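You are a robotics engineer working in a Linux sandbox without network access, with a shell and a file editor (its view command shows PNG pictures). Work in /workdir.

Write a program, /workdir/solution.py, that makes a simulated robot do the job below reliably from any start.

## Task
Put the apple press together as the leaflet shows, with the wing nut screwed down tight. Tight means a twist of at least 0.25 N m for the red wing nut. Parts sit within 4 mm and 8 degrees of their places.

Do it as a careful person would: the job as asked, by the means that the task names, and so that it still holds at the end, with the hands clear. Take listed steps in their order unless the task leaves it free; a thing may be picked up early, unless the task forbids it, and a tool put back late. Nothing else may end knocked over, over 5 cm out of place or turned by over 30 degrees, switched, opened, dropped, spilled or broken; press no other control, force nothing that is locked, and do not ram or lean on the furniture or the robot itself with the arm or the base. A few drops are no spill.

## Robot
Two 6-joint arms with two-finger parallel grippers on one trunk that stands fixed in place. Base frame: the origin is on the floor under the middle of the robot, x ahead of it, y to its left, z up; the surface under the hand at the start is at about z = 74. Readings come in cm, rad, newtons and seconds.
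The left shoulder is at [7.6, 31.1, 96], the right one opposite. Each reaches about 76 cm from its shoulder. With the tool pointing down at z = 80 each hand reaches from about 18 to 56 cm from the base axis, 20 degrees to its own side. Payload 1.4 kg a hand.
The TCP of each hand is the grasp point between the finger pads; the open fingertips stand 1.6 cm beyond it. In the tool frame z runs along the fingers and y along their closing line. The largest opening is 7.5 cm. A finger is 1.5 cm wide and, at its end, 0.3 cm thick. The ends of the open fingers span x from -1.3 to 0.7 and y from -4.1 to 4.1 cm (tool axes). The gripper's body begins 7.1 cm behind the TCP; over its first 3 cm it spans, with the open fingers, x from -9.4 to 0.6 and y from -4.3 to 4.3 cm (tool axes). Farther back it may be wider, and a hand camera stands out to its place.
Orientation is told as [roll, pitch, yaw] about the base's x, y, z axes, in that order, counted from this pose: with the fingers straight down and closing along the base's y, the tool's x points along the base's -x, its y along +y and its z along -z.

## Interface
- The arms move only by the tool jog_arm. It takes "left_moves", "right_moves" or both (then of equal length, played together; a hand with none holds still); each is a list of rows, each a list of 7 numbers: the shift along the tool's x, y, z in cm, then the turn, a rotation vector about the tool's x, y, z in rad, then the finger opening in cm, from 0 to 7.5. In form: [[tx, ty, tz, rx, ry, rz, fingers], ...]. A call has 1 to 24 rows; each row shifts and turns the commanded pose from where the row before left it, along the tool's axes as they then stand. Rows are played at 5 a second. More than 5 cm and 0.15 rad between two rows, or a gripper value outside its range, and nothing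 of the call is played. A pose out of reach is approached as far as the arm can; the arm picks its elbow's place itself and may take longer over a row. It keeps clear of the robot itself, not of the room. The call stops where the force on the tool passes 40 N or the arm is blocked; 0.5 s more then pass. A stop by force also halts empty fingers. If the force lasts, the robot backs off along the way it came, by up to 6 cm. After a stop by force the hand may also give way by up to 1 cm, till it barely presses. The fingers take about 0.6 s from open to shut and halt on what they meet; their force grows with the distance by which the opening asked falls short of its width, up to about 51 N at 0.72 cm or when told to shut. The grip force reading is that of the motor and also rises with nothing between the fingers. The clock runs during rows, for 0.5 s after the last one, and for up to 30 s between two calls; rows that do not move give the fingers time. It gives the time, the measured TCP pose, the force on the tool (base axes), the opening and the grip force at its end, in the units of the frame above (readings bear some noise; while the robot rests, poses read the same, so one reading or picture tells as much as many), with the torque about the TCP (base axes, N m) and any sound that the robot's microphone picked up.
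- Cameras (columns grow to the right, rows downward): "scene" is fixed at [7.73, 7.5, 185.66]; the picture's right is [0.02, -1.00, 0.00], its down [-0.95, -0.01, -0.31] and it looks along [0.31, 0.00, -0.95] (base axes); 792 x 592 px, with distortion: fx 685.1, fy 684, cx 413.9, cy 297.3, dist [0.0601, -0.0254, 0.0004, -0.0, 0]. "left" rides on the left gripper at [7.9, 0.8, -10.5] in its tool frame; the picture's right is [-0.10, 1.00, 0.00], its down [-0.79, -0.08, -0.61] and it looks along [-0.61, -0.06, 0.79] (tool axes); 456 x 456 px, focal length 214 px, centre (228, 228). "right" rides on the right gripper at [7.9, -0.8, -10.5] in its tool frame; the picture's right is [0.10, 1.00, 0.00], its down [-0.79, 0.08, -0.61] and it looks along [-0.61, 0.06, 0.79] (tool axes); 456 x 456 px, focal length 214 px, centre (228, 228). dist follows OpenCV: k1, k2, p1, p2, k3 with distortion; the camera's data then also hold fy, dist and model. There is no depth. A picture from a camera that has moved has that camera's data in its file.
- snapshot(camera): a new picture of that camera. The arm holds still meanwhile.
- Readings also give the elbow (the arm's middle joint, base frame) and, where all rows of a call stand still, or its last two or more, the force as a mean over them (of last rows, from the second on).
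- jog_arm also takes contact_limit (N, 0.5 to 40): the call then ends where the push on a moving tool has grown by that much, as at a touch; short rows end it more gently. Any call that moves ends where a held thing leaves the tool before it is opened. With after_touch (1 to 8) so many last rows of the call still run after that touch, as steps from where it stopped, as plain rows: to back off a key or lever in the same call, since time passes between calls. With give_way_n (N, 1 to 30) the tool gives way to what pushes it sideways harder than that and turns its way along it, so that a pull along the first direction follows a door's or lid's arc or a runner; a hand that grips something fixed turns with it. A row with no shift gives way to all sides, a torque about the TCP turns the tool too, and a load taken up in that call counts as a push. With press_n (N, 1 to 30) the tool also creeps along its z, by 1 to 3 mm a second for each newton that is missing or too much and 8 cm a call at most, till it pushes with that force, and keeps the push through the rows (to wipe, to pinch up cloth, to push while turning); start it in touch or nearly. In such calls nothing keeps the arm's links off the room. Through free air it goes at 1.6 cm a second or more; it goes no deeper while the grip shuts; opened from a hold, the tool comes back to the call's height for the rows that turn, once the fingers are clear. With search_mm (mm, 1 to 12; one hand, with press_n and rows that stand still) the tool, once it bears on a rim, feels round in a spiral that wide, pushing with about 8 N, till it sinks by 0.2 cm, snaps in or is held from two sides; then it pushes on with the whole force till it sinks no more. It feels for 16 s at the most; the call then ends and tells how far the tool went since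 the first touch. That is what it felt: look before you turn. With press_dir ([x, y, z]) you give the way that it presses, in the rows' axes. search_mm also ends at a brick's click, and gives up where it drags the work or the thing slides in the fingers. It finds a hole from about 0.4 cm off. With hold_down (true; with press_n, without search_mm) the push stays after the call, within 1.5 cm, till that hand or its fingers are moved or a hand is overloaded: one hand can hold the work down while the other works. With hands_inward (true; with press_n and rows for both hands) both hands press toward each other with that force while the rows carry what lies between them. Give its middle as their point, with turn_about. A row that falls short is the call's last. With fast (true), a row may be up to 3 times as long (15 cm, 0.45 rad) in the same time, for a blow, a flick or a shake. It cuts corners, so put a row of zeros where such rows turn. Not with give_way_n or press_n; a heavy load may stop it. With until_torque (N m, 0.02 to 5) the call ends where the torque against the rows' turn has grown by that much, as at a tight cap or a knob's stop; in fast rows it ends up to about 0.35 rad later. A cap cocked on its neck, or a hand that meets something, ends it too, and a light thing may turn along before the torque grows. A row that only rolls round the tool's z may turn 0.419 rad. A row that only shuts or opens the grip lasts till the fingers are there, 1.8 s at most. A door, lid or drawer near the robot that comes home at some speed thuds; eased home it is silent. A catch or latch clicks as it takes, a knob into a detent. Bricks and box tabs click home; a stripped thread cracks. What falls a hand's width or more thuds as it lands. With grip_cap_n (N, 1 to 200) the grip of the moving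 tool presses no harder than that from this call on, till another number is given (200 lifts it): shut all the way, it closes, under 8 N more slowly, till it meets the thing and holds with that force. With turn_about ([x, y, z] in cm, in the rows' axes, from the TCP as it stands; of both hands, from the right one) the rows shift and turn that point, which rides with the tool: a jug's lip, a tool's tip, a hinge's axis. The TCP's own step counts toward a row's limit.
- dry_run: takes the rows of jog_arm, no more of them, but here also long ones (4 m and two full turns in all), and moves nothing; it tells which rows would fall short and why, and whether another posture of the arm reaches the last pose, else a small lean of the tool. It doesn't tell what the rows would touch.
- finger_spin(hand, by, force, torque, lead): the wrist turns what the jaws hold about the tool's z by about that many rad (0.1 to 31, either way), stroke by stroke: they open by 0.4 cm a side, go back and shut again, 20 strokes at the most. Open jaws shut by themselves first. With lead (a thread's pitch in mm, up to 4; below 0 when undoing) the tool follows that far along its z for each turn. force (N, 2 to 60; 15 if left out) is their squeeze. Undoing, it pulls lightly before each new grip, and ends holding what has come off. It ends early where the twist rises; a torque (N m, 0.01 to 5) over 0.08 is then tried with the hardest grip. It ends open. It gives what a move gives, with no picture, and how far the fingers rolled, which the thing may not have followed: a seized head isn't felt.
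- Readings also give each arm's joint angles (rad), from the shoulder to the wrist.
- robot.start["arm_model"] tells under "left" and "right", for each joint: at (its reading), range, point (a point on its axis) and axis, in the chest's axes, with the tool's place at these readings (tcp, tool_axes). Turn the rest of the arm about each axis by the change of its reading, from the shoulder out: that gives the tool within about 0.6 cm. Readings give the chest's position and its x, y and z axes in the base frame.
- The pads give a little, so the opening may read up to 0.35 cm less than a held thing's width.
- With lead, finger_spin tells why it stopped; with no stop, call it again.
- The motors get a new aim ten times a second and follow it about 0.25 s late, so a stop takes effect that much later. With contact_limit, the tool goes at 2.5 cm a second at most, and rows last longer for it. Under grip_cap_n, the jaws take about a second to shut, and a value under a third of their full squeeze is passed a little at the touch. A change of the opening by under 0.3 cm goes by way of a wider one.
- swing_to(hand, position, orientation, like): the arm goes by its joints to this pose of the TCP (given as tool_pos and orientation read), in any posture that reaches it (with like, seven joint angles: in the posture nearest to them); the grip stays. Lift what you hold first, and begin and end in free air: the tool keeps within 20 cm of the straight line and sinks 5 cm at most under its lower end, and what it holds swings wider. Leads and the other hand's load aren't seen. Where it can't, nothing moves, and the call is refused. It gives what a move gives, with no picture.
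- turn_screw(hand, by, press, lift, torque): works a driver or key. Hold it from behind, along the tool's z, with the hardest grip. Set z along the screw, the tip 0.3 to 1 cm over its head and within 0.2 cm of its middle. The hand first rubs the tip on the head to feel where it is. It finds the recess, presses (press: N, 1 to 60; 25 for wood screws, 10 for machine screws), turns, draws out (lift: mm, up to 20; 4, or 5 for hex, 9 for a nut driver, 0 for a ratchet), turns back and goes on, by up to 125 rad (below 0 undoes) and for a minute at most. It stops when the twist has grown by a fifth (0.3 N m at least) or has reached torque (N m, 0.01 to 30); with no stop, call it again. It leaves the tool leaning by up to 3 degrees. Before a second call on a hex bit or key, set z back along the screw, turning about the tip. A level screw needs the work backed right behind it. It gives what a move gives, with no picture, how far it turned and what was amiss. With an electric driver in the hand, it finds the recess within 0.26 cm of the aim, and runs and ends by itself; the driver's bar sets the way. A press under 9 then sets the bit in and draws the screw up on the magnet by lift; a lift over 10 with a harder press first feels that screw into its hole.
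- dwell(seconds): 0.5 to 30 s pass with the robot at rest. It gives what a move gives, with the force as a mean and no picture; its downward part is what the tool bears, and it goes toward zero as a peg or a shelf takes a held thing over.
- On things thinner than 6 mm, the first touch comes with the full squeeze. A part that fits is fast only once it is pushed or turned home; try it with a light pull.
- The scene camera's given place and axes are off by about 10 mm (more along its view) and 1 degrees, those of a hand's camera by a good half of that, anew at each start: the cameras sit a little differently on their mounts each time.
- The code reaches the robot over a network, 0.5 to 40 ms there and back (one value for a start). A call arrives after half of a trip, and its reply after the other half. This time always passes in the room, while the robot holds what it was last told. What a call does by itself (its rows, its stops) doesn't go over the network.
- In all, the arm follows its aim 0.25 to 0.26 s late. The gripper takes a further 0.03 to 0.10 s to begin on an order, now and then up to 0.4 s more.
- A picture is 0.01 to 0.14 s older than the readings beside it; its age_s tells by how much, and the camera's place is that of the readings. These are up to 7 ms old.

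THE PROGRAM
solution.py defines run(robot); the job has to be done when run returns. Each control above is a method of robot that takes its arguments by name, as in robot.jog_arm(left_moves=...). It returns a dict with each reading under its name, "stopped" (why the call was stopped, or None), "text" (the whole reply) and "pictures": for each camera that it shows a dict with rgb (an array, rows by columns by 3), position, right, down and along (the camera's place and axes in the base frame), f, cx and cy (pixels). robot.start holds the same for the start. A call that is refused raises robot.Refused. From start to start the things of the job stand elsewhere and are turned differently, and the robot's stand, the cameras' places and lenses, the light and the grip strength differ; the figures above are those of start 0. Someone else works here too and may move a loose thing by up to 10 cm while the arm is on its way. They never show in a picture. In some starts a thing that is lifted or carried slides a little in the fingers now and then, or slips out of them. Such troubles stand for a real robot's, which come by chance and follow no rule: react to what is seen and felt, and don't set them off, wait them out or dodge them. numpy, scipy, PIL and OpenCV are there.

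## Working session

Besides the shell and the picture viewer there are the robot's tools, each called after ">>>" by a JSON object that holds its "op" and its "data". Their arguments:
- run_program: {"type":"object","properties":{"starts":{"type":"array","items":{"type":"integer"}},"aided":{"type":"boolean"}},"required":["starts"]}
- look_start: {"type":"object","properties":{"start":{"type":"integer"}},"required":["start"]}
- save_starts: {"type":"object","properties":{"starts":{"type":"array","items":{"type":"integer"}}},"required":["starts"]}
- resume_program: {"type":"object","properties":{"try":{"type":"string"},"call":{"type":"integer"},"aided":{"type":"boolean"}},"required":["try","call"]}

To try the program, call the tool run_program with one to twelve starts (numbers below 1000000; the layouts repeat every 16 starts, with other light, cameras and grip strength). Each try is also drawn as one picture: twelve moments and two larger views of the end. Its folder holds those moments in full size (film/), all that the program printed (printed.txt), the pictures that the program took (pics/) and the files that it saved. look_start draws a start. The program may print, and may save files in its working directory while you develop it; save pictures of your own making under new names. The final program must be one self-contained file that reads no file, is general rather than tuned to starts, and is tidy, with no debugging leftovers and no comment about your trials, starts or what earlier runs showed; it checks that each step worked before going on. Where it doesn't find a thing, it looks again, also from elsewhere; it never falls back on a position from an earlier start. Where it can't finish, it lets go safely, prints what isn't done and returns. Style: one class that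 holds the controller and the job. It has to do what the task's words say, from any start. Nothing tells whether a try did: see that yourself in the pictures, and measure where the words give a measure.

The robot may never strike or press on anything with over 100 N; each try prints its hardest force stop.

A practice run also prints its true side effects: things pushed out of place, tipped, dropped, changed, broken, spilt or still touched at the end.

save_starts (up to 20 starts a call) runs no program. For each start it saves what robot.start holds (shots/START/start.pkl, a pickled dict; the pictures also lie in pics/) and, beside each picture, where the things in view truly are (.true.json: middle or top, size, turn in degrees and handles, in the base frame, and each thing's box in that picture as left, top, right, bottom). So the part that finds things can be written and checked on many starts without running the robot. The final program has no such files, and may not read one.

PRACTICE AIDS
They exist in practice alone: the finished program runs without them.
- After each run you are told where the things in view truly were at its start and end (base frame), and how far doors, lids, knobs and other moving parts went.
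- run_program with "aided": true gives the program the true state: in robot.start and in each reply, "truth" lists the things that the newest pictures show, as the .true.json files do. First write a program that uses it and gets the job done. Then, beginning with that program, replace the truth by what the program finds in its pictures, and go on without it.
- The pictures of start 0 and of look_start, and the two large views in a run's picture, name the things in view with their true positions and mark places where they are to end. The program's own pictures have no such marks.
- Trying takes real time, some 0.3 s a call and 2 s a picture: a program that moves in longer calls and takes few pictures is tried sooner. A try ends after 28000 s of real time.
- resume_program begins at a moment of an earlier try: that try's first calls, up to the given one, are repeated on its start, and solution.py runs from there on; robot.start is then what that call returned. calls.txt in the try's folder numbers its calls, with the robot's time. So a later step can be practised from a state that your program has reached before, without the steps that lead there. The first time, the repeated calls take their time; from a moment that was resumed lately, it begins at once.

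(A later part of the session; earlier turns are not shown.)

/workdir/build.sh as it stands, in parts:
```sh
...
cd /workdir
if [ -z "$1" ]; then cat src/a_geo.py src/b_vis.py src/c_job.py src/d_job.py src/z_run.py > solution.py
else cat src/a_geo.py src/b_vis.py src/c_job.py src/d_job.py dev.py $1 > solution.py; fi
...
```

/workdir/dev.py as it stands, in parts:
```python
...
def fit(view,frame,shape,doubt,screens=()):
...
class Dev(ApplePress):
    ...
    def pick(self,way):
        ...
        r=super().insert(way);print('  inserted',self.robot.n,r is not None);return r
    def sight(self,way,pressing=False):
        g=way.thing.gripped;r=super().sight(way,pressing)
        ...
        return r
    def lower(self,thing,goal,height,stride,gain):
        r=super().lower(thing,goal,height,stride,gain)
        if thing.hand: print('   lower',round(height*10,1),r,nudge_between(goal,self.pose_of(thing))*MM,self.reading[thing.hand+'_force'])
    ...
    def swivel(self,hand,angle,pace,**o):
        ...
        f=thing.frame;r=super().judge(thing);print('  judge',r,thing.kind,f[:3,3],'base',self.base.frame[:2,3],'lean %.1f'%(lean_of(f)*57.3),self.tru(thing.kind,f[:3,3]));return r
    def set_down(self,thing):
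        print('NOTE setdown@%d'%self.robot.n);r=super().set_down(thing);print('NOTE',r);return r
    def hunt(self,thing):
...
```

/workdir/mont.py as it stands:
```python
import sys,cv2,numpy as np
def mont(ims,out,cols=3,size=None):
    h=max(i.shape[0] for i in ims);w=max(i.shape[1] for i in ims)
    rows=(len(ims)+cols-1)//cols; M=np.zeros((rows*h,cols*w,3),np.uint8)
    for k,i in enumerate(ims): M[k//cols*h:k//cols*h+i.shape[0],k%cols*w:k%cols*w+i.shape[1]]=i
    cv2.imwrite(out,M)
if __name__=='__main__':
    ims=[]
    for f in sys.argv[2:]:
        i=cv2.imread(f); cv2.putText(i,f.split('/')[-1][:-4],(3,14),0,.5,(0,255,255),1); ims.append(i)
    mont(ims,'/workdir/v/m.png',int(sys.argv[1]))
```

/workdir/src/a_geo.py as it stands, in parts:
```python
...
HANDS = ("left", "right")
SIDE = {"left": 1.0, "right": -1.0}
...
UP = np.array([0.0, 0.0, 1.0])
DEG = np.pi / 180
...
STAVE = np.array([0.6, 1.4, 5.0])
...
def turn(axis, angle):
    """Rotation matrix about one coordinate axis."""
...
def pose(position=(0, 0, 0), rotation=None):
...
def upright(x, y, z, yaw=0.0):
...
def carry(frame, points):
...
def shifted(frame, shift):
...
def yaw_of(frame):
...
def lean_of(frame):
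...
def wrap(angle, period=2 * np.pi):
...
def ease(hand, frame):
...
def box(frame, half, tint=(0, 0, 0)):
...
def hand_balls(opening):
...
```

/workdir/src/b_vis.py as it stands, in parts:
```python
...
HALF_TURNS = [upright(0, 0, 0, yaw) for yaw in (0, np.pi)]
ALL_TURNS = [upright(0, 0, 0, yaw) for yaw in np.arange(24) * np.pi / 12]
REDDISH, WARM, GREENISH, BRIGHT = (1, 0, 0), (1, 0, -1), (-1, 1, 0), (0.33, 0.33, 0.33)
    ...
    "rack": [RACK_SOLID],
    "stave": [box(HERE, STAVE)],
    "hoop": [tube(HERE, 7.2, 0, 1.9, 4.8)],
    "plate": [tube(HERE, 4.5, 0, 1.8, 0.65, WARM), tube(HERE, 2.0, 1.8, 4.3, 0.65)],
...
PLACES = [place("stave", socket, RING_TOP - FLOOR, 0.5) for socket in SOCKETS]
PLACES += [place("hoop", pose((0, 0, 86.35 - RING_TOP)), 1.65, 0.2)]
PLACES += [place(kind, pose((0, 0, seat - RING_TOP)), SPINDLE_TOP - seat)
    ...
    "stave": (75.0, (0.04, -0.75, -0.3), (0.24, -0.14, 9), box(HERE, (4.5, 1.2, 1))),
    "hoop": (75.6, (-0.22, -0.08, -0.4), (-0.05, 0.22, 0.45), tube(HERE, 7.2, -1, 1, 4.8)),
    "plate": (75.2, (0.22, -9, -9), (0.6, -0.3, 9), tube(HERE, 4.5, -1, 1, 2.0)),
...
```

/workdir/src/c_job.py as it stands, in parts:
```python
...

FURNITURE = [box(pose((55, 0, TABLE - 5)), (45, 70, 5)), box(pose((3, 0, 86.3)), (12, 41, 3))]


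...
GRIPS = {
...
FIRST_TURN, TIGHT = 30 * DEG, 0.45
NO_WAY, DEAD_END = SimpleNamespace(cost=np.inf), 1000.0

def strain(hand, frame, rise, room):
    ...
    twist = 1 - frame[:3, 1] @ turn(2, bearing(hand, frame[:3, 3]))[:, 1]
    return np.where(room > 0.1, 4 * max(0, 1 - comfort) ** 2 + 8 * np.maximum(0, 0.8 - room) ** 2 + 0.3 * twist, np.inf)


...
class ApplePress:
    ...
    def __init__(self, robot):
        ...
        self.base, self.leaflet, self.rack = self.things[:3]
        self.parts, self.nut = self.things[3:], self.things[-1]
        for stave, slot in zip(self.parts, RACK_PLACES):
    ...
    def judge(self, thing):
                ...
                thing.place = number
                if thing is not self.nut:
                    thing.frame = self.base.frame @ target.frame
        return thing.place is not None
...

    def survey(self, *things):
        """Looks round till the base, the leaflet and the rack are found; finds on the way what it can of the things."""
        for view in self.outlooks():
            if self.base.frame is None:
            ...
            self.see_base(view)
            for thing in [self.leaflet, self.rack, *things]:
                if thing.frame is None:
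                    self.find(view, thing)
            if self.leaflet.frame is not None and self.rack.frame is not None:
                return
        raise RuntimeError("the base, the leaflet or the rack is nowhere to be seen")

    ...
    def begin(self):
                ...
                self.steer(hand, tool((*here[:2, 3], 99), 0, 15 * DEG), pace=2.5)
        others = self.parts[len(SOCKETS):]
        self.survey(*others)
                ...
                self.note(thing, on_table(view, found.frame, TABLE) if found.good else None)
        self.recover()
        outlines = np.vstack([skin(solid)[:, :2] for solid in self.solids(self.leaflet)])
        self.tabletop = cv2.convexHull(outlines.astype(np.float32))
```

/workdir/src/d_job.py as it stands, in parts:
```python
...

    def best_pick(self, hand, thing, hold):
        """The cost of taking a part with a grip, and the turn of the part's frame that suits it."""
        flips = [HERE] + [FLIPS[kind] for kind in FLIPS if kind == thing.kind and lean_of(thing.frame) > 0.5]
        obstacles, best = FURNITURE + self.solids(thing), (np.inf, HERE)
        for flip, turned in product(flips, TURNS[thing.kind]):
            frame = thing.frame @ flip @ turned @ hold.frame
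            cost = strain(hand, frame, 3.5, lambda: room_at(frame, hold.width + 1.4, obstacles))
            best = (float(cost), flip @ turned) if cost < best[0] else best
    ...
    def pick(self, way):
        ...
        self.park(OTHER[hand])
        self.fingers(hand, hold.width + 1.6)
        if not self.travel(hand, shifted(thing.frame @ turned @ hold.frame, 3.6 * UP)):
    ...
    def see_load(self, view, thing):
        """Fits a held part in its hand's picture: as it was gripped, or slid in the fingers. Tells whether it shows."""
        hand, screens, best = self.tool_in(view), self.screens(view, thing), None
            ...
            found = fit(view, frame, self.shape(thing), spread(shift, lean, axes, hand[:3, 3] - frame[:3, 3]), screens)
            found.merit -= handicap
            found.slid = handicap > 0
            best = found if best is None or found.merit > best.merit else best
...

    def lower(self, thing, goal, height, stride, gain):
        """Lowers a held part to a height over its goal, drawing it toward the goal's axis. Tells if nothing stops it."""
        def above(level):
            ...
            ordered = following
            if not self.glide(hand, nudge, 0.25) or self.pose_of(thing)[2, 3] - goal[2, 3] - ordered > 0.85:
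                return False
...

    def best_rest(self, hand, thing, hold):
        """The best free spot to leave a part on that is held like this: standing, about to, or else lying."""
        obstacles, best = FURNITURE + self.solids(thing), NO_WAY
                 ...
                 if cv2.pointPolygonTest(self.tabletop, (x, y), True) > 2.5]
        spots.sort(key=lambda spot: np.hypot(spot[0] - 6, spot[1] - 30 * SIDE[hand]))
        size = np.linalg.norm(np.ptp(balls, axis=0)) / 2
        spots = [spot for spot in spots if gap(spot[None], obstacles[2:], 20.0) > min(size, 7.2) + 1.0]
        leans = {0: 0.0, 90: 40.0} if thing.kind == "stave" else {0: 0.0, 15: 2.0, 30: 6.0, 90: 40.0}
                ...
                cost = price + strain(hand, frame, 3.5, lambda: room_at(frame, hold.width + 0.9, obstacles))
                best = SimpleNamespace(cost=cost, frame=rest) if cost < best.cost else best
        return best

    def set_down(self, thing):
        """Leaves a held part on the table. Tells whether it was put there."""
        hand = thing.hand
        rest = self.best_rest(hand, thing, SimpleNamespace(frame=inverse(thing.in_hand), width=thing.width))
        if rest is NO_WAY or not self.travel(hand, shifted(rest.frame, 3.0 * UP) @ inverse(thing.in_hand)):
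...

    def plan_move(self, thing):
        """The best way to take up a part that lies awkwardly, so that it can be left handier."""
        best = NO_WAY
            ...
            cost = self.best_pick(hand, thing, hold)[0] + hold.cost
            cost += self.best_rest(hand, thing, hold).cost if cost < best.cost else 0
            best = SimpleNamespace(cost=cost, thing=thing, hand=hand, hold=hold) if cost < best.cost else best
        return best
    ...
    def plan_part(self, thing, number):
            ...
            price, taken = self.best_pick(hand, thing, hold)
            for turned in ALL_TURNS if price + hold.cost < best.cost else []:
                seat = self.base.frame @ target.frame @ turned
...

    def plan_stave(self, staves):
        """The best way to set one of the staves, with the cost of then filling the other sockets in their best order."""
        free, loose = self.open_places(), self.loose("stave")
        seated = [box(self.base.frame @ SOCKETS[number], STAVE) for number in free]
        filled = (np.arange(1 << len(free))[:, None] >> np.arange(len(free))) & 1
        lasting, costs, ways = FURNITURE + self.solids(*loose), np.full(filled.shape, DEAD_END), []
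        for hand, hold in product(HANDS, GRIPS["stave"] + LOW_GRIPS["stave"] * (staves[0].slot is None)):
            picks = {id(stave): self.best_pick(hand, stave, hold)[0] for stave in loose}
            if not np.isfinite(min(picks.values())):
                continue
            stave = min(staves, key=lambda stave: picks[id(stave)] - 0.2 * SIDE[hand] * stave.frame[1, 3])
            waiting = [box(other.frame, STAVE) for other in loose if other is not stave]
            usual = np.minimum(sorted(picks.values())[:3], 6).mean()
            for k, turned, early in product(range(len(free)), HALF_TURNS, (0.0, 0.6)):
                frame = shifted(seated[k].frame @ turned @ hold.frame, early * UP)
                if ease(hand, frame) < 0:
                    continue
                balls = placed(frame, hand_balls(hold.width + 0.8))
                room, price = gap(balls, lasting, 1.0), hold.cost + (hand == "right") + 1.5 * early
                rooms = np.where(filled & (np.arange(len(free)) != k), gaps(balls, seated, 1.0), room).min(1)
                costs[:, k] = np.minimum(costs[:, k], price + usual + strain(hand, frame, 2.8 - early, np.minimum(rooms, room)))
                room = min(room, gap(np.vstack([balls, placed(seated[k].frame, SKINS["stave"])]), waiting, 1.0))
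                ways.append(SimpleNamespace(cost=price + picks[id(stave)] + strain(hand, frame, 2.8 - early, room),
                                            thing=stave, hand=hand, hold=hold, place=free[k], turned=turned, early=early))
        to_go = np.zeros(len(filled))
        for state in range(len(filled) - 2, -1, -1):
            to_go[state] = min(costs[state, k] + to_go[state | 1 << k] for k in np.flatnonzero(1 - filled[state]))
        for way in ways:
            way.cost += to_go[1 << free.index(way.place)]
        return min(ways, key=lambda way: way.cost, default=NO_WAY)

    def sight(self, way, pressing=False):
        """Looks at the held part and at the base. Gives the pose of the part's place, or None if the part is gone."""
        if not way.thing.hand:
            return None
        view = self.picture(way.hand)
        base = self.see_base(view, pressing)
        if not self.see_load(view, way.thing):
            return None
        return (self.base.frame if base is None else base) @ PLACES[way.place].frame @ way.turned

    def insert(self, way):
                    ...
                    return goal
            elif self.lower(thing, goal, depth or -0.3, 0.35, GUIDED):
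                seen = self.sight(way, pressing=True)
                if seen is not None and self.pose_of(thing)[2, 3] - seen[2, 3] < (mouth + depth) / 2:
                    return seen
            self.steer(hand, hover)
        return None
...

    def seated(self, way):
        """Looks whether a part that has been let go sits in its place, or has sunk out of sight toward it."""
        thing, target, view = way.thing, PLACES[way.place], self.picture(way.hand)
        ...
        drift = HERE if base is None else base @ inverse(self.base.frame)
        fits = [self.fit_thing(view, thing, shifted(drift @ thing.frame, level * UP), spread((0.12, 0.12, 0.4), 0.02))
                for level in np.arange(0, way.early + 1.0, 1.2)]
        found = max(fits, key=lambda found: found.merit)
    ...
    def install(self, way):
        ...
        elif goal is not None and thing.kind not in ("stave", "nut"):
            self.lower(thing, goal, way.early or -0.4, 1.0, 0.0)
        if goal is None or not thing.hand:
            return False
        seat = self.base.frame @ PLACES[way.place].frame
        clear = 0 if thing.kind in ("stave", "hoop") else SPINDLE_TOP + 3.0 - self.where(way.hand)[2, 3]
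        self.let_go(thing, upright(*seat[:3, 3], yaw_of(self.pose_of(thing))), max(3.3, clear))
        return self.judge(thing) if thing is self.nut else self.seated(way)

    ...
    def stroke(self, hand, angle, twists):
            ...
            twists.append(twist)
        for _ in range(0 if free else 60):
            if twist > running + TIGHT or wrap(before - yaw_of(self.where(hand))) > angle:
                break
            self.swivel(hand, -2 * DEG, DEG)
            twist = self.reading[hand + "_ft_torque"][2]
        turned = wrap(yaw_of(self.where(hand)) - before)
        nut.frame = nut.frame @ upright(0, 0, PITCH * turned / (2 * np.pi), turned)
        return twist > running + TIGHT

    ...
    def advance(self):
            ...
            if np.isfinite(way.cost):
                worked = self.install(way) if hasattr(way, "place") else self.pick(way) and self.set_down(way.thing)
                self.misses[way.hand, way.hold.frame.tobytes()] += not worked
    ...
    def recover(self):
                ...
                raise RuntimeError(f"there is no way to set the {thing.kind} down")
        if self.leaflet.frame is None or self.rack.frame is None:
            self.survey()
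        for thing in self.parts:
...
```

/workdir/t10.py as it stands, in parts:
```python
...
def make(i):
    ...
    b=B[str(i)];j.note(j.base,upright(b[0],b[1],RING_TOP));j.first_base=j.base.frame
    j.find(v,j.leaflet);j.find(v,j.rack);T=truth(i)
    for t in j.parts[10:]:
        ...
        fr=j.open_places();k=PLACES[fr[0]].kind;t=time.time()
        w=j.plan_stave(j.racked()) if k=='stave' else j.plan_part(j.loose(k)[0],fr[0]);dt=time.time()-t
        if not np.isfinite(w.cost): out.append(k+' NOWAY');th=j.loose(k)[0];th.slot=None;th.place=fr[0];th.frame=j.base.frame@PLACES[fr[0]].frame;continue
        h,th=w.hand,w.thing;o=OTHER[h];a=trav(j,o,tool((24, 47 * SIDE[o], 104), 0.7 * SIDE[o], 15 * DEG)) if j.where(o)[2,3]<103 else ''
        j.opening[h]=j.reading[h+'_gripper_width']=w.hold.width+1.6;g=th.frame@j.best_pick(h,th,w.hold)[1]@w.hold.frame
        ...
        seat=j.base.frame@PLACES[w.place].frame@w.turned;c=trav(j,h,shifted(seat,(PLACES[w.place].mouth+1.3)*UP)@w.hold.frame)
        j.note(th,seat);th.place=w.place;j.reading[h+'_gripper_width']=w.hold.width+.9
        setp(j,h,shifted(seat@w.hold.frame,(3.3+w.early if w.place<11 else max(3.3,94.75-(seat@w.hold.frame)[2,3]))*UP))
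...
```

```bash
cd /workdir; grep -A3 -B2 "out of reach" runs/020_start12/dbg.txt | grep -v "fit " | cut -c1-220; sed -n 1,40p runs/020_start12/dbg.txt | grep -v see_base | cut -c1-170; ls runs/020_start12/raw | head -20
```

```text
  travel 59 left [ 24.  47. 104.] True 3.9s t=153 off [0.15 0.14 0.07 0.2  0.08 0.09]
NOTE id [ 25. -25.  75.]
   call 62 jog_arm None ["right hand out of reach, approached as far as the arm can: row 15 (row 15: the arm would meet the robot's body; short by 1.0 cm and 0.035 rad)"]
  travel 62 right [ 23.5  -25.93  87.72] False 2.4s t=158 off [-0.03 -1.79  1.66 -0.08 -0.45 -5.42]
  travel 64 right [ 26.78 -31.75  85.01] True 2.9s t=164 off [ 0.01 -0.09 -0.11 -0.39  0.29 -0.35]
--
  step True 43 s
PICK 301 stave left w 1.2 tilt 20 place 2 early 0.0 cost 9.8 [24.74 31.19 80.03]
   call 303 jog_arm None ["left hand out of reach, approached as far as the arm can: row 18 (row 18: the arm would meet the robot's body; short by 0.3 cm and 0.0 rad)"]
  travel 303 left [24.76 31.16 87.93] False 2.8s t=465 off [ 1.29 -1.5   0.65 -0.09  0.25 -1.83]
  picked False 2.81
  step False 5 s
PICK 303 stave left w 1.2 tilt 15 place 2 early 0.0 cost 10.6 [24.74 31.19 80.03]
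   call 306 jog_arm None ["left hand out of reach, approached as far as the arm can: row 2 (row 2: the arm would meet the robot's body; short by 0.3 cm and 0.017 rad)"]
  travel 306 left [24.76 31.16 87.93] False 1.4s t=469 off [ 1.23 -1.38  0.57 -0.09 -4.46 -1.62]
  picked False 2.81
  step False 3 s
  travel 2 left [ 24.  47. 104.] True 3.2s t=5 off [-0.1  -0.09 -0.02 -0.07  0.08  0.17]
  travel 4 right [ 24. -47. 104.] True 3.6s t=9 off [-0.2   0.14 -0.03  0.08  0.44 -0.17]
   fit 5 scene fit_thing:base share 0.83/509 [-1.28  1.41  1.65  0.02 -0.92  0.95] sd [1.  1.5 2.  0.2 0.2 0.2]
   fit 5 scene fit_thing:base share 0.82/509 [ 6.56 -6.44  1.57 -0.38 -1.25  0.97] sd [1.  1.5 2.  0.2 0.1 0.2]
   fit 5 scene fit_thing:leaflet share 0.61/237 [1.05 1.15 0.15 0.22 0.72 1.55] sd [1.6 1.8 2.1 0.2 0.2 0.2]
   fit 5 scene fit_thing:leaflet share 0.28/237 [ 3.92  0.84  0.13 -0.33 -0.17  1.25] sd [1.9 2.  2.1 0.2 0.3 0.2]
   fit 5 scene fit_thing:leaflet share 0.35/237 [ 2.7   0.73  0.1  -0.17  0.1  15.59] sd [2.6 2.8 2.3 0.3 0.2 0.1]
   fit 5 scene fit_thing:rack share 0.23/630 [ 5.   -1.28  0.25 -0.25 -0.    1.35] sd [1.2 2.5 2.3 0.3 0.3 0.3]
   fit 5 scene fit_thing:rack share 0.81/119 [ 3.6  -2.59 -0.17 -0.12 -0.2   1.57] sd [0.9 1.5 2.7 0.3 0.2 0.3]
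   fit 5 scene fit_thing:rack share 0.23/603 [ 2.81  2.26 -0.02  0.08  0.01  2.49] sd [1.1 1.9 2.  0.3 0.3 0.3]
   fit 5 scene fit_thing:hoop share 0.30/103 [ 0.33 -0.02 -0.01 -0.02 -0.01  0.08] sd [0.8 1.7 2.7 0.3 0.3 5.8]
   fit 5 scene fit_thing:hoop share 0.20/335 [-0.    0.12 -0.05  0.05  0.03  0.02] sd [1.7 2.4 2.3 0.3 0.3 5.7]
   fit 5 scene fit_thing:plate share 0.81/248 [ 0.11 -0.52  0.   -0.14 -0.04 -0.01] sd [0.9 1.9 2.2 0.3 0.3 5.8]
   fit 5 scene fit_thing:plate share 0.21/240 [ 0.93  1.06 -0.06  0.03 -0.02  0.34] sd [1.2 2.4 2.3 0.3 0.3 5.7]
   fit 5 scene fit_thing:plate share 0.26/243 [-1.98  0.51 -0.04  0.06  0.07 -0.42] sd [1.2 1.9 2.1 0.3 0.3 5.7]
   fit 5 scene fit_thing:spacer share 0.74/123 [ 0.72 -1.67  0.09 -0.1  -0.04  0.05] sd [1.1 2.3 2.3 0.3 0.3 5.7]
   fit 5 scene fit_thing:spacer share 0.77/123 [ 0.77 -1.34  0.03 -0.04 -0.    0.01] sd [1.1 1.9 2.1 0.3 0.3 5.8]
   fit 5 scene fit_thing:spacer share 0.74/123 [-0.69  1.42 -0.12  0.12 -0.   -0.08] sd [1.1 2.3 2.3 0.3 0.3 5.7]
   fit 5 scene fit_thing:spacer share 0.74/123 [ 0.72 -1.67  0.09 -0.1  -0.04  0.05] sd [1.1 2.3 2.3 0.3 0.3 5.7]
   fit 5 scene fit_thing:spacer share 0.74/123 [-0.69  1.42 -0.12  0.12 -0.   -0.08] sd [1.1 2.3 2.3 0.3 0.3 5.7]
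   fit 5 scene fit_thing:spacer share 0.34/82 [-0.19  0.05  0.    0.01 -0.01 -0.05] sd [1.4 2.3 2.2 0.3 0.3 5.8]
   fit 5 scene fit_thing:collar share 0.18/83 [-0.71 -1.7  -0.07 -0.08  0.03 -0.33] sd [1.3 1.3 3.4 0.3 0.3 5.8]
   fit 5 scene fit_thing:collar share 0.83/83 [ 0.02  0.27 -0.03  0.04  0.01  0.03] sd [0.8 2.1 2.4 0.3 0.3 5.8]
   fit 5 scene fit_thing:collar share 0.19/83 [ 1.13  0.51 -0.01  0.   -0.01  0.35] sd [1.6 2.7 2.4 0.3 0.3 5.7]
   fit 5 scene fit_thing:nut share 0.85/101 [ 0.22 -0.04 -0.   -0.   -0.02  2.64] sd [1.3 1.6 2.3 0.3 0.3 0.8]
  travel 6 right [40.79 -4.11 90.9 ] True 7.5s t=24 off [-0.19 -0.07 -0.1  -0.15  0.17 -0.34]
  travel 8 right [33.79 -2.39 91.53] True 3.1s t=29 off [-0.03  0.14  0.06  0.29  0.11  0.65]
  travel 11 right [ 51.14 -11.21  95.7 ] True 4.8s t=35 off [ 0.07 -0.05  0.13 -0.08 -0.15 -0.24]
  travel 13 right [38.57 -4.37 88.32] True 3.2s t=40 off [-0.12  0.12  0.05 -0.27  0.28  0.47]
  travel 15 right [ 44.95 -13.3   89.64] True 2.6s t=45 off [ 0.08  0.13  0.17  0.03 -0.2  -0.44]
  travel 17 right [45.63 -7.6  96.25] True 2.7s t=49 off [ 0.    0.15  0.15  0.08 -0.26  0.68]
  travel 19 right [ 24. -47. 104.] True 3.0s t=55 off [ 0.03  0.04  0.07 -0.39 -0.17 -0.19]
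  travel 21 left [36.78 -0.57 92.84] True 5.0s t=61 off [-0.15  0.12 -0.12  0.2   0.14  0.29]
005_scene.png
007_right.png
009_right.png
012_right.png
014_right.png
016_right.png
018_right.png
022_left.png
024_left.png
026_left.png
028_left.png
030_left.png
032_left.png
035_scene.png
036_scene.png
039_right.png
042_right.png
045_right.png
048_right.png
051_right.png
```

```bash
cd /workdir && sed -n 40,140p runs/020_start12/dbg.txt | grep -v "see_base\|share 0.[0-4]" | cut -c1-170 | head -50; python3 crop.py 020_start12 1 1.4 0,0,792,592 o35
```

```text
  travel 21 left [36.78 -0.57 92.84] True 5.0s t=61 off [-0.15  0.12 -0.12  0.2   0.14  0.29]
  travel 23 left [44.2   6.15 90.72] True 2.7s t=66 off [ 0.02 -0.09  0.11  0.21 -0.49  0.07]
  travel 25 left [34.03  4.69 89.16] True 3.0s t=70 off [-0.05  0.03 -0.21  0.26  0.1  -0.56]
  travel 27 left [40.45 -3.63 92.8 ] True 2.3s t=74 off [ 0.03 -0.1   0.06  0.1  -0.65 -0.35]
  travel 29 left [32.58 -2.14 92.35] True 1.6s t=77 off [-0.13 -0.04 -0.    0.49  0.74 -0.5 ]
  travel 31 left [40.11  5.86 90.9 ] True 3.2s t=82 off [ 0.08 -0.    0.16  0.08 -0.2   0.18]
  travel 34 left [ 24.  47. 104.] True 5.4s t=89 off [ 0.11 -0.06  0.08 -0.05 -0.1  -0.6 ]
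   fit 35 scene fit_thing:leaflet share 0.54/235 [-3.16 -1.3  -0.04 -0.    0.02 -1.15] sd [1.3 1.4 1.6 0.2 0.2 0.1]
   fit 35 scene fit_thing:rack share 0.79/237 [-3.08 -0.79 -0.05 -0.09 -0.07 -0.85] sd [0.6 1.  1.8 0.2 0.2 0.1]
   fit 35 scene fit_thing:plate share 0.79/236 [-3.91 -0.84  0.   -0.08 -0.01 -0.23] sd [0.7 1.4 1.6 0.3 0.3 1.8]
   fit 35 scene fit_thing:spacer share 0.77/123 [-3.89 -1.05 -0.02  0.06  0.01 -0.25] sd [0.8 1.4 1.6 0.3 0.3 1.8]
   fit 35 scene fit_thing:spacer share 0.74/123 [-4.19 -0.94 -0.02  0.03 -0.05 -0.38] sd [0.8 1.7 1.7 0.3 0.3 1.8]
   fit 35 scene fit_thing:nut share 0.85/101 [-3.45 -1.2  -0.02 -0.01 -0.02 -0.54] sd [1.  1.2 1.7 0.3 0.3 0.8]
NOTE HUNT hoop@35
KEPT hunt35 call 35
NOTE id [ 84. -50.  75.]
NOTE id [ 75. -22.  95.]
  travel 38 right [ 66.12 -26.8  104.15] True 2.7s t=98 off [-0.07 -0.    0.04  0.15  0.02 -0.28]
  travel 41 right [ 65.57 -18.46 103.38] True 1.4s t=105 off [ 0.21  0.17  0.14  0.23 -0.23  0.56]
NOTE id [ 91. -55.  75.]
NOTE id [85. 47. 75.]
NOTE id [44. -3. 93.]
  travel 44 right [ 43.87  -7.99 101.22] True 2.2s t=113 off [ 0.13  0.14 -0.02  0.09 -0.19 -0.62]
  travel 47 right [ 36.77  -1.73 101.46] True 2.3s t=121 off [0.05 0.11 0.08 0.22 0.35 0.43]
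   fit 48 right fit_thing:hoop share 0.50/196 [ 0.08  0.15 -0.15  5.29 10.11  5.32] sd [3.3 1.5 1.7 4.3 4.5 4.3]
  travel 50 right [ 34.93 -13.84 102.5 ] True 2.4s t=128 off [ 0.16  0.16  0.03  0.17 -0.29 -0.41]
NOTE id [50. 27. 75.]
  travel 52 right [ 24. -47. 104.] True 2.8s t=133 off [ 0.17  0.11  0.2   0.06 -0.43 -0.1 ]
  travel 54 left [49.02 27.14 84.17] True 2.7s t=139 off [ 0.03 -0.07  0.18  0.16 -0.14  0.4 ]
   fit 55 left fit_thing:hoop share 0.78/305 [ 0.44 -0.01 -0.5   0.39  0.57 -0.05] sd [0.1 0.1 0.2 0.2 0.2 7.5]
  travel 57 left [44.66 18.24 84.36] True 2.9s t=148 off [-0.   -0.08  0.15 -0.37  0.4  -0.42]
   fit 58 left fit_thing:hoop share 0.67/321 [0.01 0.46 0.23 0.11 0.23 0.21] sd [ 0.2  0.3  0.2  0.2  0.2 14.9]
  judge False hoop [47.8  24.76 74.  ] base [44.48 -3.08] lean 0.0 [([48.7, 24.2, 74.9], 77.0, 0)]
NOTE found@58 [47.8  24.76 74.  ] lean 0 [([48.7, 24.2, 74.9], 77.0, 0)]
NOTE HUNT collar@58
KEPT hunt58 call 58
  travel 59 left [ 24.  47. 104.] True 3.9s t=153 off [0.15 0.14 0.07 0.2  0.08 0.09]
NOTE id [ 25. -25.  75.]
   call 62 jog_arm None ["right hand out of reach, approached as far as the arm can: row 15 (row 15: the arm would meet the robot's body; short by 1.0 cm and 0.035 rad)"]
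  travel 62 right [ 23.5  -25.93  87.72] False 2.4s t=158 off [-0.03 -1.79  1.66 -0.08 -0.45 -5.42]
```

View /workdir/v/m.png

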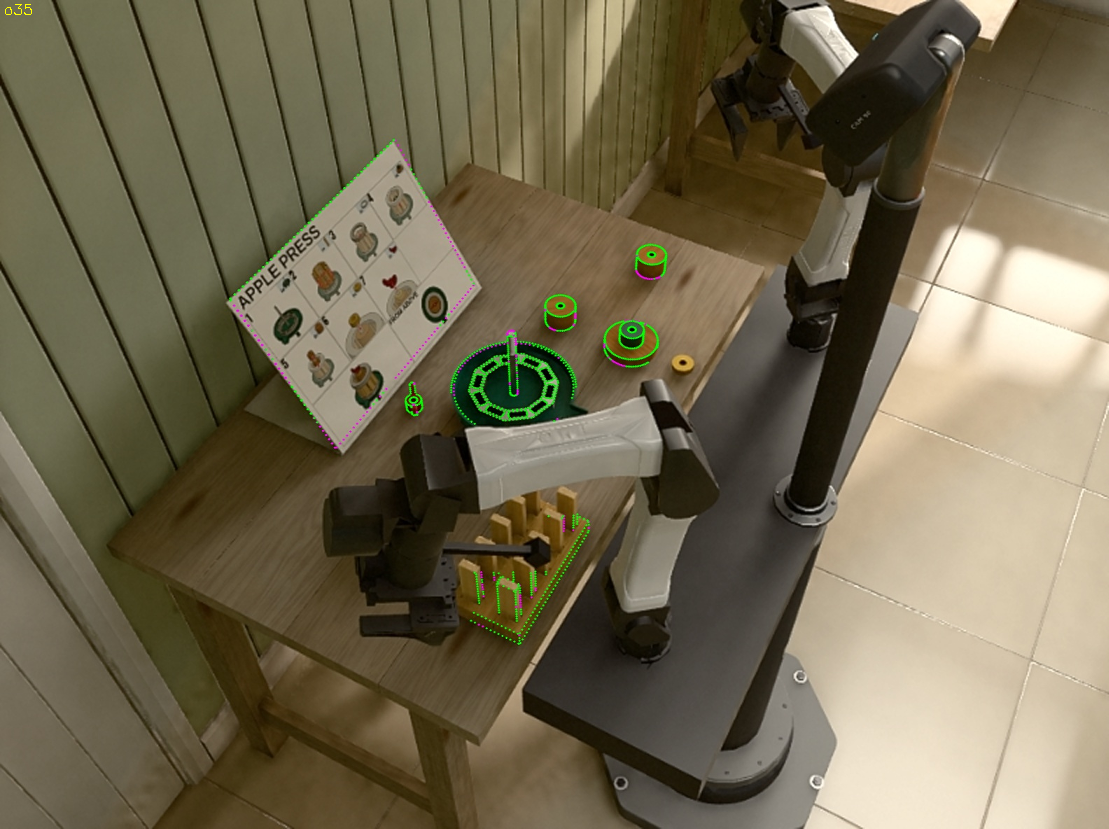

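```bash
cd /workdir && cp -r src src_v2 && python3 - <<'P'
import re
def sub(f,a,b,n=1):
    s=open(f).read();assert s.count(a)>=1,(f,a);assert n==0 or s.count(a)==n,(f,a,s.count(a));open(f,'w').write(s.replace(a,b))
B,C,D='src/b_vis.py','src/c_job.py','src/d_job.py'
sub(B,'"stave": [box(HERE, STAVE)]','"stave": [box(HERE, STAVE - 0.02)]')
sub(B,'tube(HERE, 7.2, 0, 1.9, 4.8)','tube(HERE, 7.1, 0, 1.9, 4.75)')
sub(B,'tube(HERE, 7.2, -1, 1, 4.8)','tube(HERE, 7.1, -1, 1, 4.75)')
sub(B,'1.65, 0.2)]','1.65)]')
sub(B,'''ALL_TURNS = [upright(0, 0, 0, yaw) for yaw in np.arange(24) * np.pi / 12]''','''ALL_TURNS = [upright(0, 0, 0, yaw * DEG) for yaw in range(0, 360, 5)]''')
sub(C,'''box(pose((3, 0, 86.3)), (12, 41, 3))]
''','''box(pose((3, 0, 86.3)), (12, 41, 3)),
             *(tube(pose((6, 30 * side, 0)), 5.7, 89, 101) for side in SIDE.values())]
''')
sub(C,'''    return np.where(room > 0.1, 4 * max(0, 1 - comfort) ** 2 + 8 * np.maximum(0, 0.8 - room) ** 2 + 0.3 * twist, np.inf)''',
'''    squeeze = 8 * np.maximum(0, 0.8 - room) ** 2 + 150 * np.maximum(0, 0.1 - room)
    return np.where(room > -0.25, 4 * max(0, 1 - comfort) ** 2 + squeeze + 0.3 * twist, np.inf)''')
sub(C,'''NO_WAY, DEAD_END = SimpleNamespace(cost=np.inf), 1000.0''','''SLACK = 1.3  # by how much the fingers open wider than a part that they go for
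NO_WAY, DEAD_END, RELAY = SimpleNamespace(cost=np.inf), 1000.0, 18.0''')
sub(C,'''                if thing is not self.nut:
                    thing.frame''','''                if thing.kind not in ("hoop", "nut"):
                    thing.frame''')
sub(C,'''        self.parts, self.nut = self.things[3:], self.things[-1]''','''        self.parts = self.things[3:]
        self.hoop, self.nut = self.parts[len(SOCKETS)], self.parts[-1]''')
sub(C,'''    def survey(self, *things):
        """Looks round till the base, the leaflet and the rack are found; finds on the way what it can of the things."""
''','''    def survey(self, needed, welcome=()):
        """Looks round till the base and the needed things are found standing; finds others on the way."""
''')
sub(C,'''            for thing in [self.leaflet, self.rack, *things]:
                if thing.frame is None:
                    self.find(view, thing)
            if self.leaflet.frame is not None and self.rack.frame is not None:
                return
        raise RuntimeError("the base, the leaflet or the rack is nowhere to be seen")''','''            for thing in [*needed, *welcome]:
                if thing.frame is None:
                    self.find(view, thing)
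            if all(thing.frame is not None for thing in needed):
                return
        for thing in self.things[:len(FIXTURES)]:
            if thing.frame is None:
                raise RuntimeError(f"the {thing.kind} is nowhere to be seen")''')
s=open(C).read();a=s.index('        others = self.parts[len(SOCKETS):]');b=s.index('        self.recover()\n        outlines')
s=s[:a]+'''        fixtures, others = [self.leaflet, self.rack], self.parts[len(SOCKETS):]
        self.survey(fixtures, others)
        for hand in HANDS[::-1]:
            self.calibrate(hand)
        view = self.picture("scene")
        self.see_base(view)
        for thing in fixtures + others:
            self.note(thing, None)
        for thing in fixtures + others:
            self.find(view, thing)
        if any(thing.frame is None for thing in self.things):
            self.survey(fixtures + others)
'''+s[b:];open(C,'w').write(s)
sub(D,'''        if self.leaflet.frame is None or self.rack.frame is None:
            self.survey()''','''        if self.rack.frame is None:
            self.survey([self.rack])''')
sub(D,'''    def best_pick(self, hand, thing, hold):
        """The cost of taking a part with a grip, and the turn of the part's frame that suits it."""
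        flips = [HERE] + [FLIPS[kind] for kind in FLIPS if kind == thing.kind and lean_of(thing.frame) > 0.5]
''','''    def best_pick(self, hand, thing, hold, rest=None):
        """The cost of taking a part with a grip, where it is or from a rest, and the turn of its frame that suits."""
        rest = thing.frame if rest is None else rest
        flips = [HERE] + [FLIPS[kind] for kind in FLIPS if kind == thing.kind and lean_of(rest) > 0.5]
''')
sub(D,'''            frame = thing.frame @ flip @ turned @ hold.frame
            cost = strain(hand, frame, 3.5, lambda: room_at(frame, hold.width + 1.4, obstacles))''','''            frame = rest @ flip @ turned @ hold.frame
            cost = strain(hand, frame, 3.5, lambda: room_at(frame, hold.width + SLACK - 0.1, obstacles))''')
sub(D,'hold.width + 1.6','hold.width + SLACK',2)
sub(D,'''        """Fits a held part in its hand's picture: as it was gripped, or slid in the fingers. Tells whether it shows."""''',
'''        """Fits a held part in its hand's picture, as it was gripped or slid. False if it is in view but doesn't fit."""''')
sub(D,'''            found.merit -= handicap
''','''            if not handicap and found.count < 25:
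                return True
            found.merit -= handicap
''')
sub(D,'''    def lower(self, thing, goal, height, stride, gain):
        """Lowers a held part to a height over its goal, drawing it toward the goal's axis. Tells if nothing stops it."""''',
'''    def lower(self, thing, goal, height, stride, gain, give=0.85):
        """Lowers a held part to a height over its goal, drawing it toward the goal's axis.

        Tells whether it got there without staying behind its orders by more than `give`.
        """''')
sub(D,'- ordered > 0.85:','- ordered > give:')
sub(D,'''    def best_rest(self, hand, thing, hold):
        """The best free spot to leave a part on that is held like this: standing, about to, or else lying."""''',
'''    def best_rest(self, hand, thing, hold, then=None):
        """The best free spot to leave a part on that is held like this: standing, about to, or else lying.

        `then` is the hand and the grip that are to take it from there.
        """''')
sub(D,'spot[1] - 30 * SIDE[hand]))','spot[1] - (0 if then else 30 * SIDE[hand])))')
sub(D,'obstacles[2:], 20.0)','obstacles[len(FURNITURE):], 20.0)')
sub(D,'''                best = SimpleNamespace(cost=cost, frame=rest) if cost < best.cost else best''','''                cost += self.best_pick(then.hand, thing, then.hold, rest)[0] if then and cost < best.cost else 0
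                best = SimpleNamespace(cost=cost, frame=rest) if cost < best.cost else best''')
sub(D,'def set_down(self, thing):','def set_down(self, thing, then=None):')
sub(D,'width=thing.width))','width=thing.width), then)')
sub(D,'''    def plan_move(self, thing):
        """The best way to take up a part that lies awkwardly, so that it can be left handier."""''','''    def plan_move(self, thing, then=None):
        """The best way to take up a part that lies awkwardly, so that it can be left handier."""''')
sub(D,'''            cost += self.best_rest(hand, thing, hold).cost if cost < best.cost else 0
            best = SimpleNamespace(cost=cost, thing=thing, hand=hand, hold=hold) if cost < best.cost else best''','''            cost += self.best_rest(hand, thing, hold, then).cost if cost < best.cost else 0
            best = SimpleNamespace(cost=cost, thing=thing, hand=hand, hold=hold, then=then) if cost < best.cost else best''')
sub(D,'for turned in ALL_TURNS if price','for turned in ALL_TURNS[::3] if price')
s=open(D).read();a=s.index('    def plan_stave(');b=s.index('    def sight(')
s=s[:a]+'''    def plan_stave(self, staves):
        """The best way to set one of the staves, with the cost of then filling the other sockets in their best order.

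        A stave that the hand can't get from the rack is to be brought by the other. The camera should see its foot.
        """
        free, loose = self.open_places(), self.loose("stave")
        seated = [box(self.base.frame @ SOCKETS[number], STAVE) for number in free]
        filled = (np.arange(1 << len(free))[:, None] >> np.arange(len(free))) & 1
        lasting, costs, ways = FURNITURE + self.solids(*loose), np.full(filled.shape, DEAD_END), []
        for hand, hold in product(HANDS, GRIPS["stave"] + LOW_GRIPS["stave"] * (staves[0].slot is None)):
            picks = {id(stave): self.best_pick(hand, stave, hold)[0] for stave in loose}
            stave = min(staves, key=lambda stave: picks[id(stave)] - 0.2 * SIDE[hand] * stave.frame[1, 3])
            relayed = stave.slot is not None and picks[id(stave)] > RELAY
            waiting = [box(other.frame, STAVE) for other in loose if other is not stave]
            usual = np.minimum(sorted(picks[id(other)] for other in self.racked() or loose)[:3], RELAY).mean()
            for k, turned, early in product(range(len(free)), HALF_TURNS, (0.0, 0.6)):
                frame = shifted(seated[k].frame @ turned @ hold.frame, early * UP)
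                if ease(hand, frame) < 0:
                    continue
                balls, others = placed(frame, hand_balls(hold.width + 0.8)), filled & (np.arange(len(free)) != k)
                eye, foot = carry(frame, self.mount[hand][:3, 3]) + 2.5 * UP, carry(seated[k].frame, [(0, 0, -2), UP])
                blind = others @ [hides(other, eye, foot).any() for other in seated] + hidden(lasting, eye, foot).any()
                price = hold.cost + (hand == "right") + 1.5 * early + 5 * (blind > 0)
                rooms = np.minimum(np.where(others, gaps(balls, seated, 1.0), 1.0).min(1), gap(balls, lasting, 1.0))
                costs[:, k] = np.minimum(costs[:, k], price + usual + strain(hand, frame, 2.8 - early, rooms))
                room = min(rooms[0], gap(np.vstack([balls, placed(seated[k].frame, SKINS["stave"])]), waiting, 1.0))
                cost = price[0] + (RELAY if relayed else picks[id(stave)]) + strain(hand, frame, 2.8 - early, room)
                ways.append(SimpleNamespace(cost=cost, thing=stave, hand=hand, hold=hold, place=free[k], turned=turned,
                                            early=early, relayed=relayed))
        to_go = np.zeros(len(filled))
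        for state in range(len(filled) - 2, -1, -1):
            to_go[state] = min(costs[state, k] + to_go[state | 1 << k] for k in np.flatnonzero(1 - filled[state]))
        for way in ways:
            way.cost += to_go[1 << free.index(way.place)]
        for way in sorted((way for way in ways if np.isfinite(way.cost)), key=lambda way: way.cost)[:6]:
            if way.relayed:
                near = max(staves, key=lambda stave: SIDE[way.hand] * stave.frame[1, 3])
                way = self.plan_move(near, way)
            if way is not NO_WAY:
                return way
        return NO_WAY

'''+s[b:];open(D,'w').write(s)
sub(D,'''            elif self.lower(thing, goal, depth or -0.3, 0.35, GUIDED):
                seen''','''            elif self.lower(thing, goal, mouth - 0.75, 0.25, GUIDED, 0.45):
                self.lower(thing, goal, depth or -0.3, 0.35, GUIDED)
                seen''')
sub(D,'''                    return seen
            self.steer(hand, hover)''','''                    return seen
            self.steer(hand, shifted(hover, 0.5 * UP))''')
sub(D,'''    def seated(self, way):''','''    def slide_down(self, way, goal):
        """Lowers a part along the spindle, toward the hoop's middle. If it catches, it is drawn to other sides."""
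        side = (self.hoop.frame - self.base.frame)[:3, 3] * [1, 1, 0] * (way.thing.kind == "plate")
        for count in range(7):
            if self.lower(way.thing, shifted(goal, side), way.early or -0.4, 0.8, GUIDED) or not way.thing.hand:
                return
            side = 0.3 * turn(2, 2.4 * count)[:, 0]
            self.rise(way.hand, 1.5)
            self.steer(way.hand, shifted(self.where(way.hand), side + (goal - self.pose_of(way.thing))[:3, 3] * [1, 1, 0]))

    def seated(self, way, level):''')
sub(D,'''        """Looks whether a part that has been let go sits in its place, or has sunk out of sight toward it."""''',
'''        """Looks whether a part that was let go at a level over its place sits there, or has sunk out of sight."""''')
sub(D,'''shifted(drift @ thing.frame, level * UP), spread((0.12, 0.12, 0.4), 0.02))
                for level in np.arange(0, way.early + 1.0, 1.2)]''','''shifted(drift @ thing.frame, height * UP), spread((0.12, 0.12, 0.4), 0.02))
                for height in np.linspace(0, level, int(max(level, 0) + 1.6))]''')
sub(D,'''            self.lower(thing, goal, way.early or -0.4, 1.0, 0.0)''','''            self.slide_down(way, goal)''')
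sub(D,'''        seat = self.base.frame @ PLACES[way.place].frame
''','''        seat = self.base.frame @ PLACES[way.place].frame
        level = self.pose_of(thing)[2, 3] - seat[2, 3]
''')
sub(D,'self.seated(way)','self.seated(way, level)')
sub(D,'self.pick(way) and self.set_down(way.thing)','self.pick(way) and self.set_down(way.thing, way.then)')
sub(D,'''        for _ in range(0 if free else 60):
            if twist > running + TIGHT or wrap(before - yaw_of(self.where(hand))) > angle:
                break
            self.swivel(hand, -2 * DEG, DEG)
            twist = self.reading[hand + "_ft_torque"][2]
''','''        bearing_steps = 0
        for _ in range(0 if free else 60):
            if bearing_steps == 2 or wrap(before - yaw_of(self.where(hand))) > angle + 10 * DEG * bearing_steps:
                break
            self.swivel(hand, -2 * DEG, DEG)
            bearing_steps = bearing_steps + 1 if self.reading[hand + "_ft_torque"][2] > running + TIGHT else 0
''')
sub(D,'        return twist > running + TIGHT','        return bearing_steps == 2')
sub('dev.py','''    def lower(self,thing,goal,height,stride,gain):
        r=super().lower(thing,goal,height,stride,gain)''','''    def lower(self,thing,goal,height,stride,gain,give=.85):
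        r=super().lower(thing,goal,height,stride,gain,give)''')
sub('dev.py','''def set_down(self,thing):''','def set_down(self,thing,then=None):')
sub('dev.py','super().set_down(thing)','super().set_down(thing,then)')
sub('t10.py','''    j.find(v,j.leaflet)''','''    j.doubt[:3,:3]*=1e-3;DEVIATIONS[:3]=[.06,.06,.003];j.see_base(v)
    j.find(v,j.leaflet)''')
sub('t10.py','''        h,th=w.hand,w.thing;''','''        if not hasattr(w,'place'):
            r=j.best_rest(w.hand,w.thing,w.hold,w.then);w.thing.slot=None;j.note(w.thing,r.frame);out.append('relay %s %s %.0f'%(w.hand[0],r.frame[:2,3],w.cost)+' plan%.0fs'%dt);continue
        h,th=w.hand,w.thing;''')
sub('t10.py',"j.plan_stave(j.racked()) if","j.plan_stave([s for s in j.loose('stave') if s.slot is None][:1] or j.racked()) if")
sub('t10.py',"""        j.note(th,seat);""","""        eye=carry(seat@w.hold.frame,j.mount[h][:3,3])+2.5*UP;bl=k=='stave' and hidden(j.solids(th),eye,carry(seat,[(0,0,-2),UP])).any();a+='FBLIND'*int(bl)
        j.note(th,seat);""")
P
./build.sh && export OMP_NUM_THREADS=1 && (timeout 550 python3 t10.py 1 15 3 12 > o1.txt 2>&1 & timeout 550 python3 t10.py 4 8 2 6 > o2.txt 2>&1; wait; cat o1.txt o2.txt)
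```

```text
1 7rT75:31 5c/3s|6rT75:24 4c/3s|8lT65:18 |9lT40:15 |5lT45:14 4c/3s|0lT35:13 |4lT35:12 |2l25:12 |3lT30:11 FBLIND,5c/2s|1lT35:6 FBLIND|hoo l35:4 e0.2 |pla r55:5 e6.7 |spa r50:4 e3.6 |spa r50:2 |col l45:5 e0.6 |nut r50:5  | strokes left 55 20
15 7rT55:19 6c/2s|6rT45:12 3c/2s|5lT45:9 5c/3s|4lT30:8 |3lT30:8 |2lT30:7 |8lT40:7 |9lT30:6 |0lT30:6 |1lT30:5 FBLIND|hoo l25:4 e0.2 |pla r25:3 e4.8 |spa r25:2 e2.7 |spa r30:0 |col l50:8 e0.6 |nut r25:3  | strokes right 30 75
3 7rT35:12 3c/2s|6rT40:11 5c/3s|5lT45:9 4c/4s|8lT40:8 |4lT30:7 |3lT30:7 |9lT30:6 |0lT30:6 |1lT30:6 |2lT30:5 FBLIND,3c/4s|hoo l20:4 e0.2 |pla r25:3 e4.8 |spa r25:1 e2.7 |spa r25:0 |col r25:3 e0.6 |nut r25:4  | strokes right 30 75
12 7rT25:13 |6rT35:9 5c/4s|8lT30:7 |9lT30:7 |5lT35:7 4c/3s|4lT30:7 |0lT25:6 |1lT25:6 |3lT25:6 |2lT25:5 FBLIND,3c/4s|hoo l10:3 e0.2 5c/2s|pla r20:2 e4.8 |spa r25:2 e2.7 |spa r25:0 |col r15:3 e0.6 |nut l35:4  | strokes right 25 80
4 7rT70:37 6c/3s|6rT60:36 4c/3s|5lT65:32 6c/4s|8lT70:29 |4lT45:25 |9lT50:24 |0lT45:22 |2l35:21 3c/2s|3lT45:20 e0.6 FBLIND,3c/2s|1lT65:13 e0.6 FBLIND|hoo l45:5 e0.2 |pla r45:4 e6.7 |spa r45:3 e3.6 |spa r45:1 |col r40:5 e0.6 |nut r45:4  | strokes right 60 70
8 7rT75:46 6c/3s|relay l [42.  9.] 1 plan3s|6rT45:26  plan8s|2l30:24 |8lT70:23 |9lT45:19 |0lT35:18 |5lT55:17 6c/3s|4lT40:15 7c/3s|3lT35:14 FBLIND,6c/2s|1lT50:8 e0.6 FBLIND|hoo l40:4 e0.2 |pla r50:4 e6.7 |spa r50:3 e3.6 |spa r50:1 |col r45:5 e0.6 |nut l45:4  | strokes left 65 15
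2 7rT50:20 3c/2s|6rT30:20 4c/2s|5rT35:20 |8lT60:20 |9lT45:17 |0lT40:16 |1rT45:14 |2rT55:11 3c/2s|4lT45:8 7c/2s|3lT40:6 FBLIND,4c/3s|hoo l40:4 e0.2 |pla r30:3 e5.7 |spa r30:1 e2.7 |spa r30:0 |col r30:4 e0.6 |nut r40:4  | strokes right 40 70
Traceback (most recent call last):
  File "/workdir/t10.py", line 31, in <module>
    w=j.plan_stave([s for s in j.loose('stave') if s.slot is None][:1] or j.racked()) if k=='stave' else j.plan_part(j.loose(k)[0],fr[0]);dt=time.time()-t
      ~~~~~~~~~~~~^^^^^^^^^^^^^^^^^^^^^^^^^^^^^^^^^^^^^^^^^^^^^^^^^^^^^^^^^^^^^^^^^^^
  File "<string>", line 1416, in plan_stave
  File "<string>", line 1247, in best_pick
  File "<string>", line 95, in lean_of
TypeError: 'NoneType' object is not subscriptable
```

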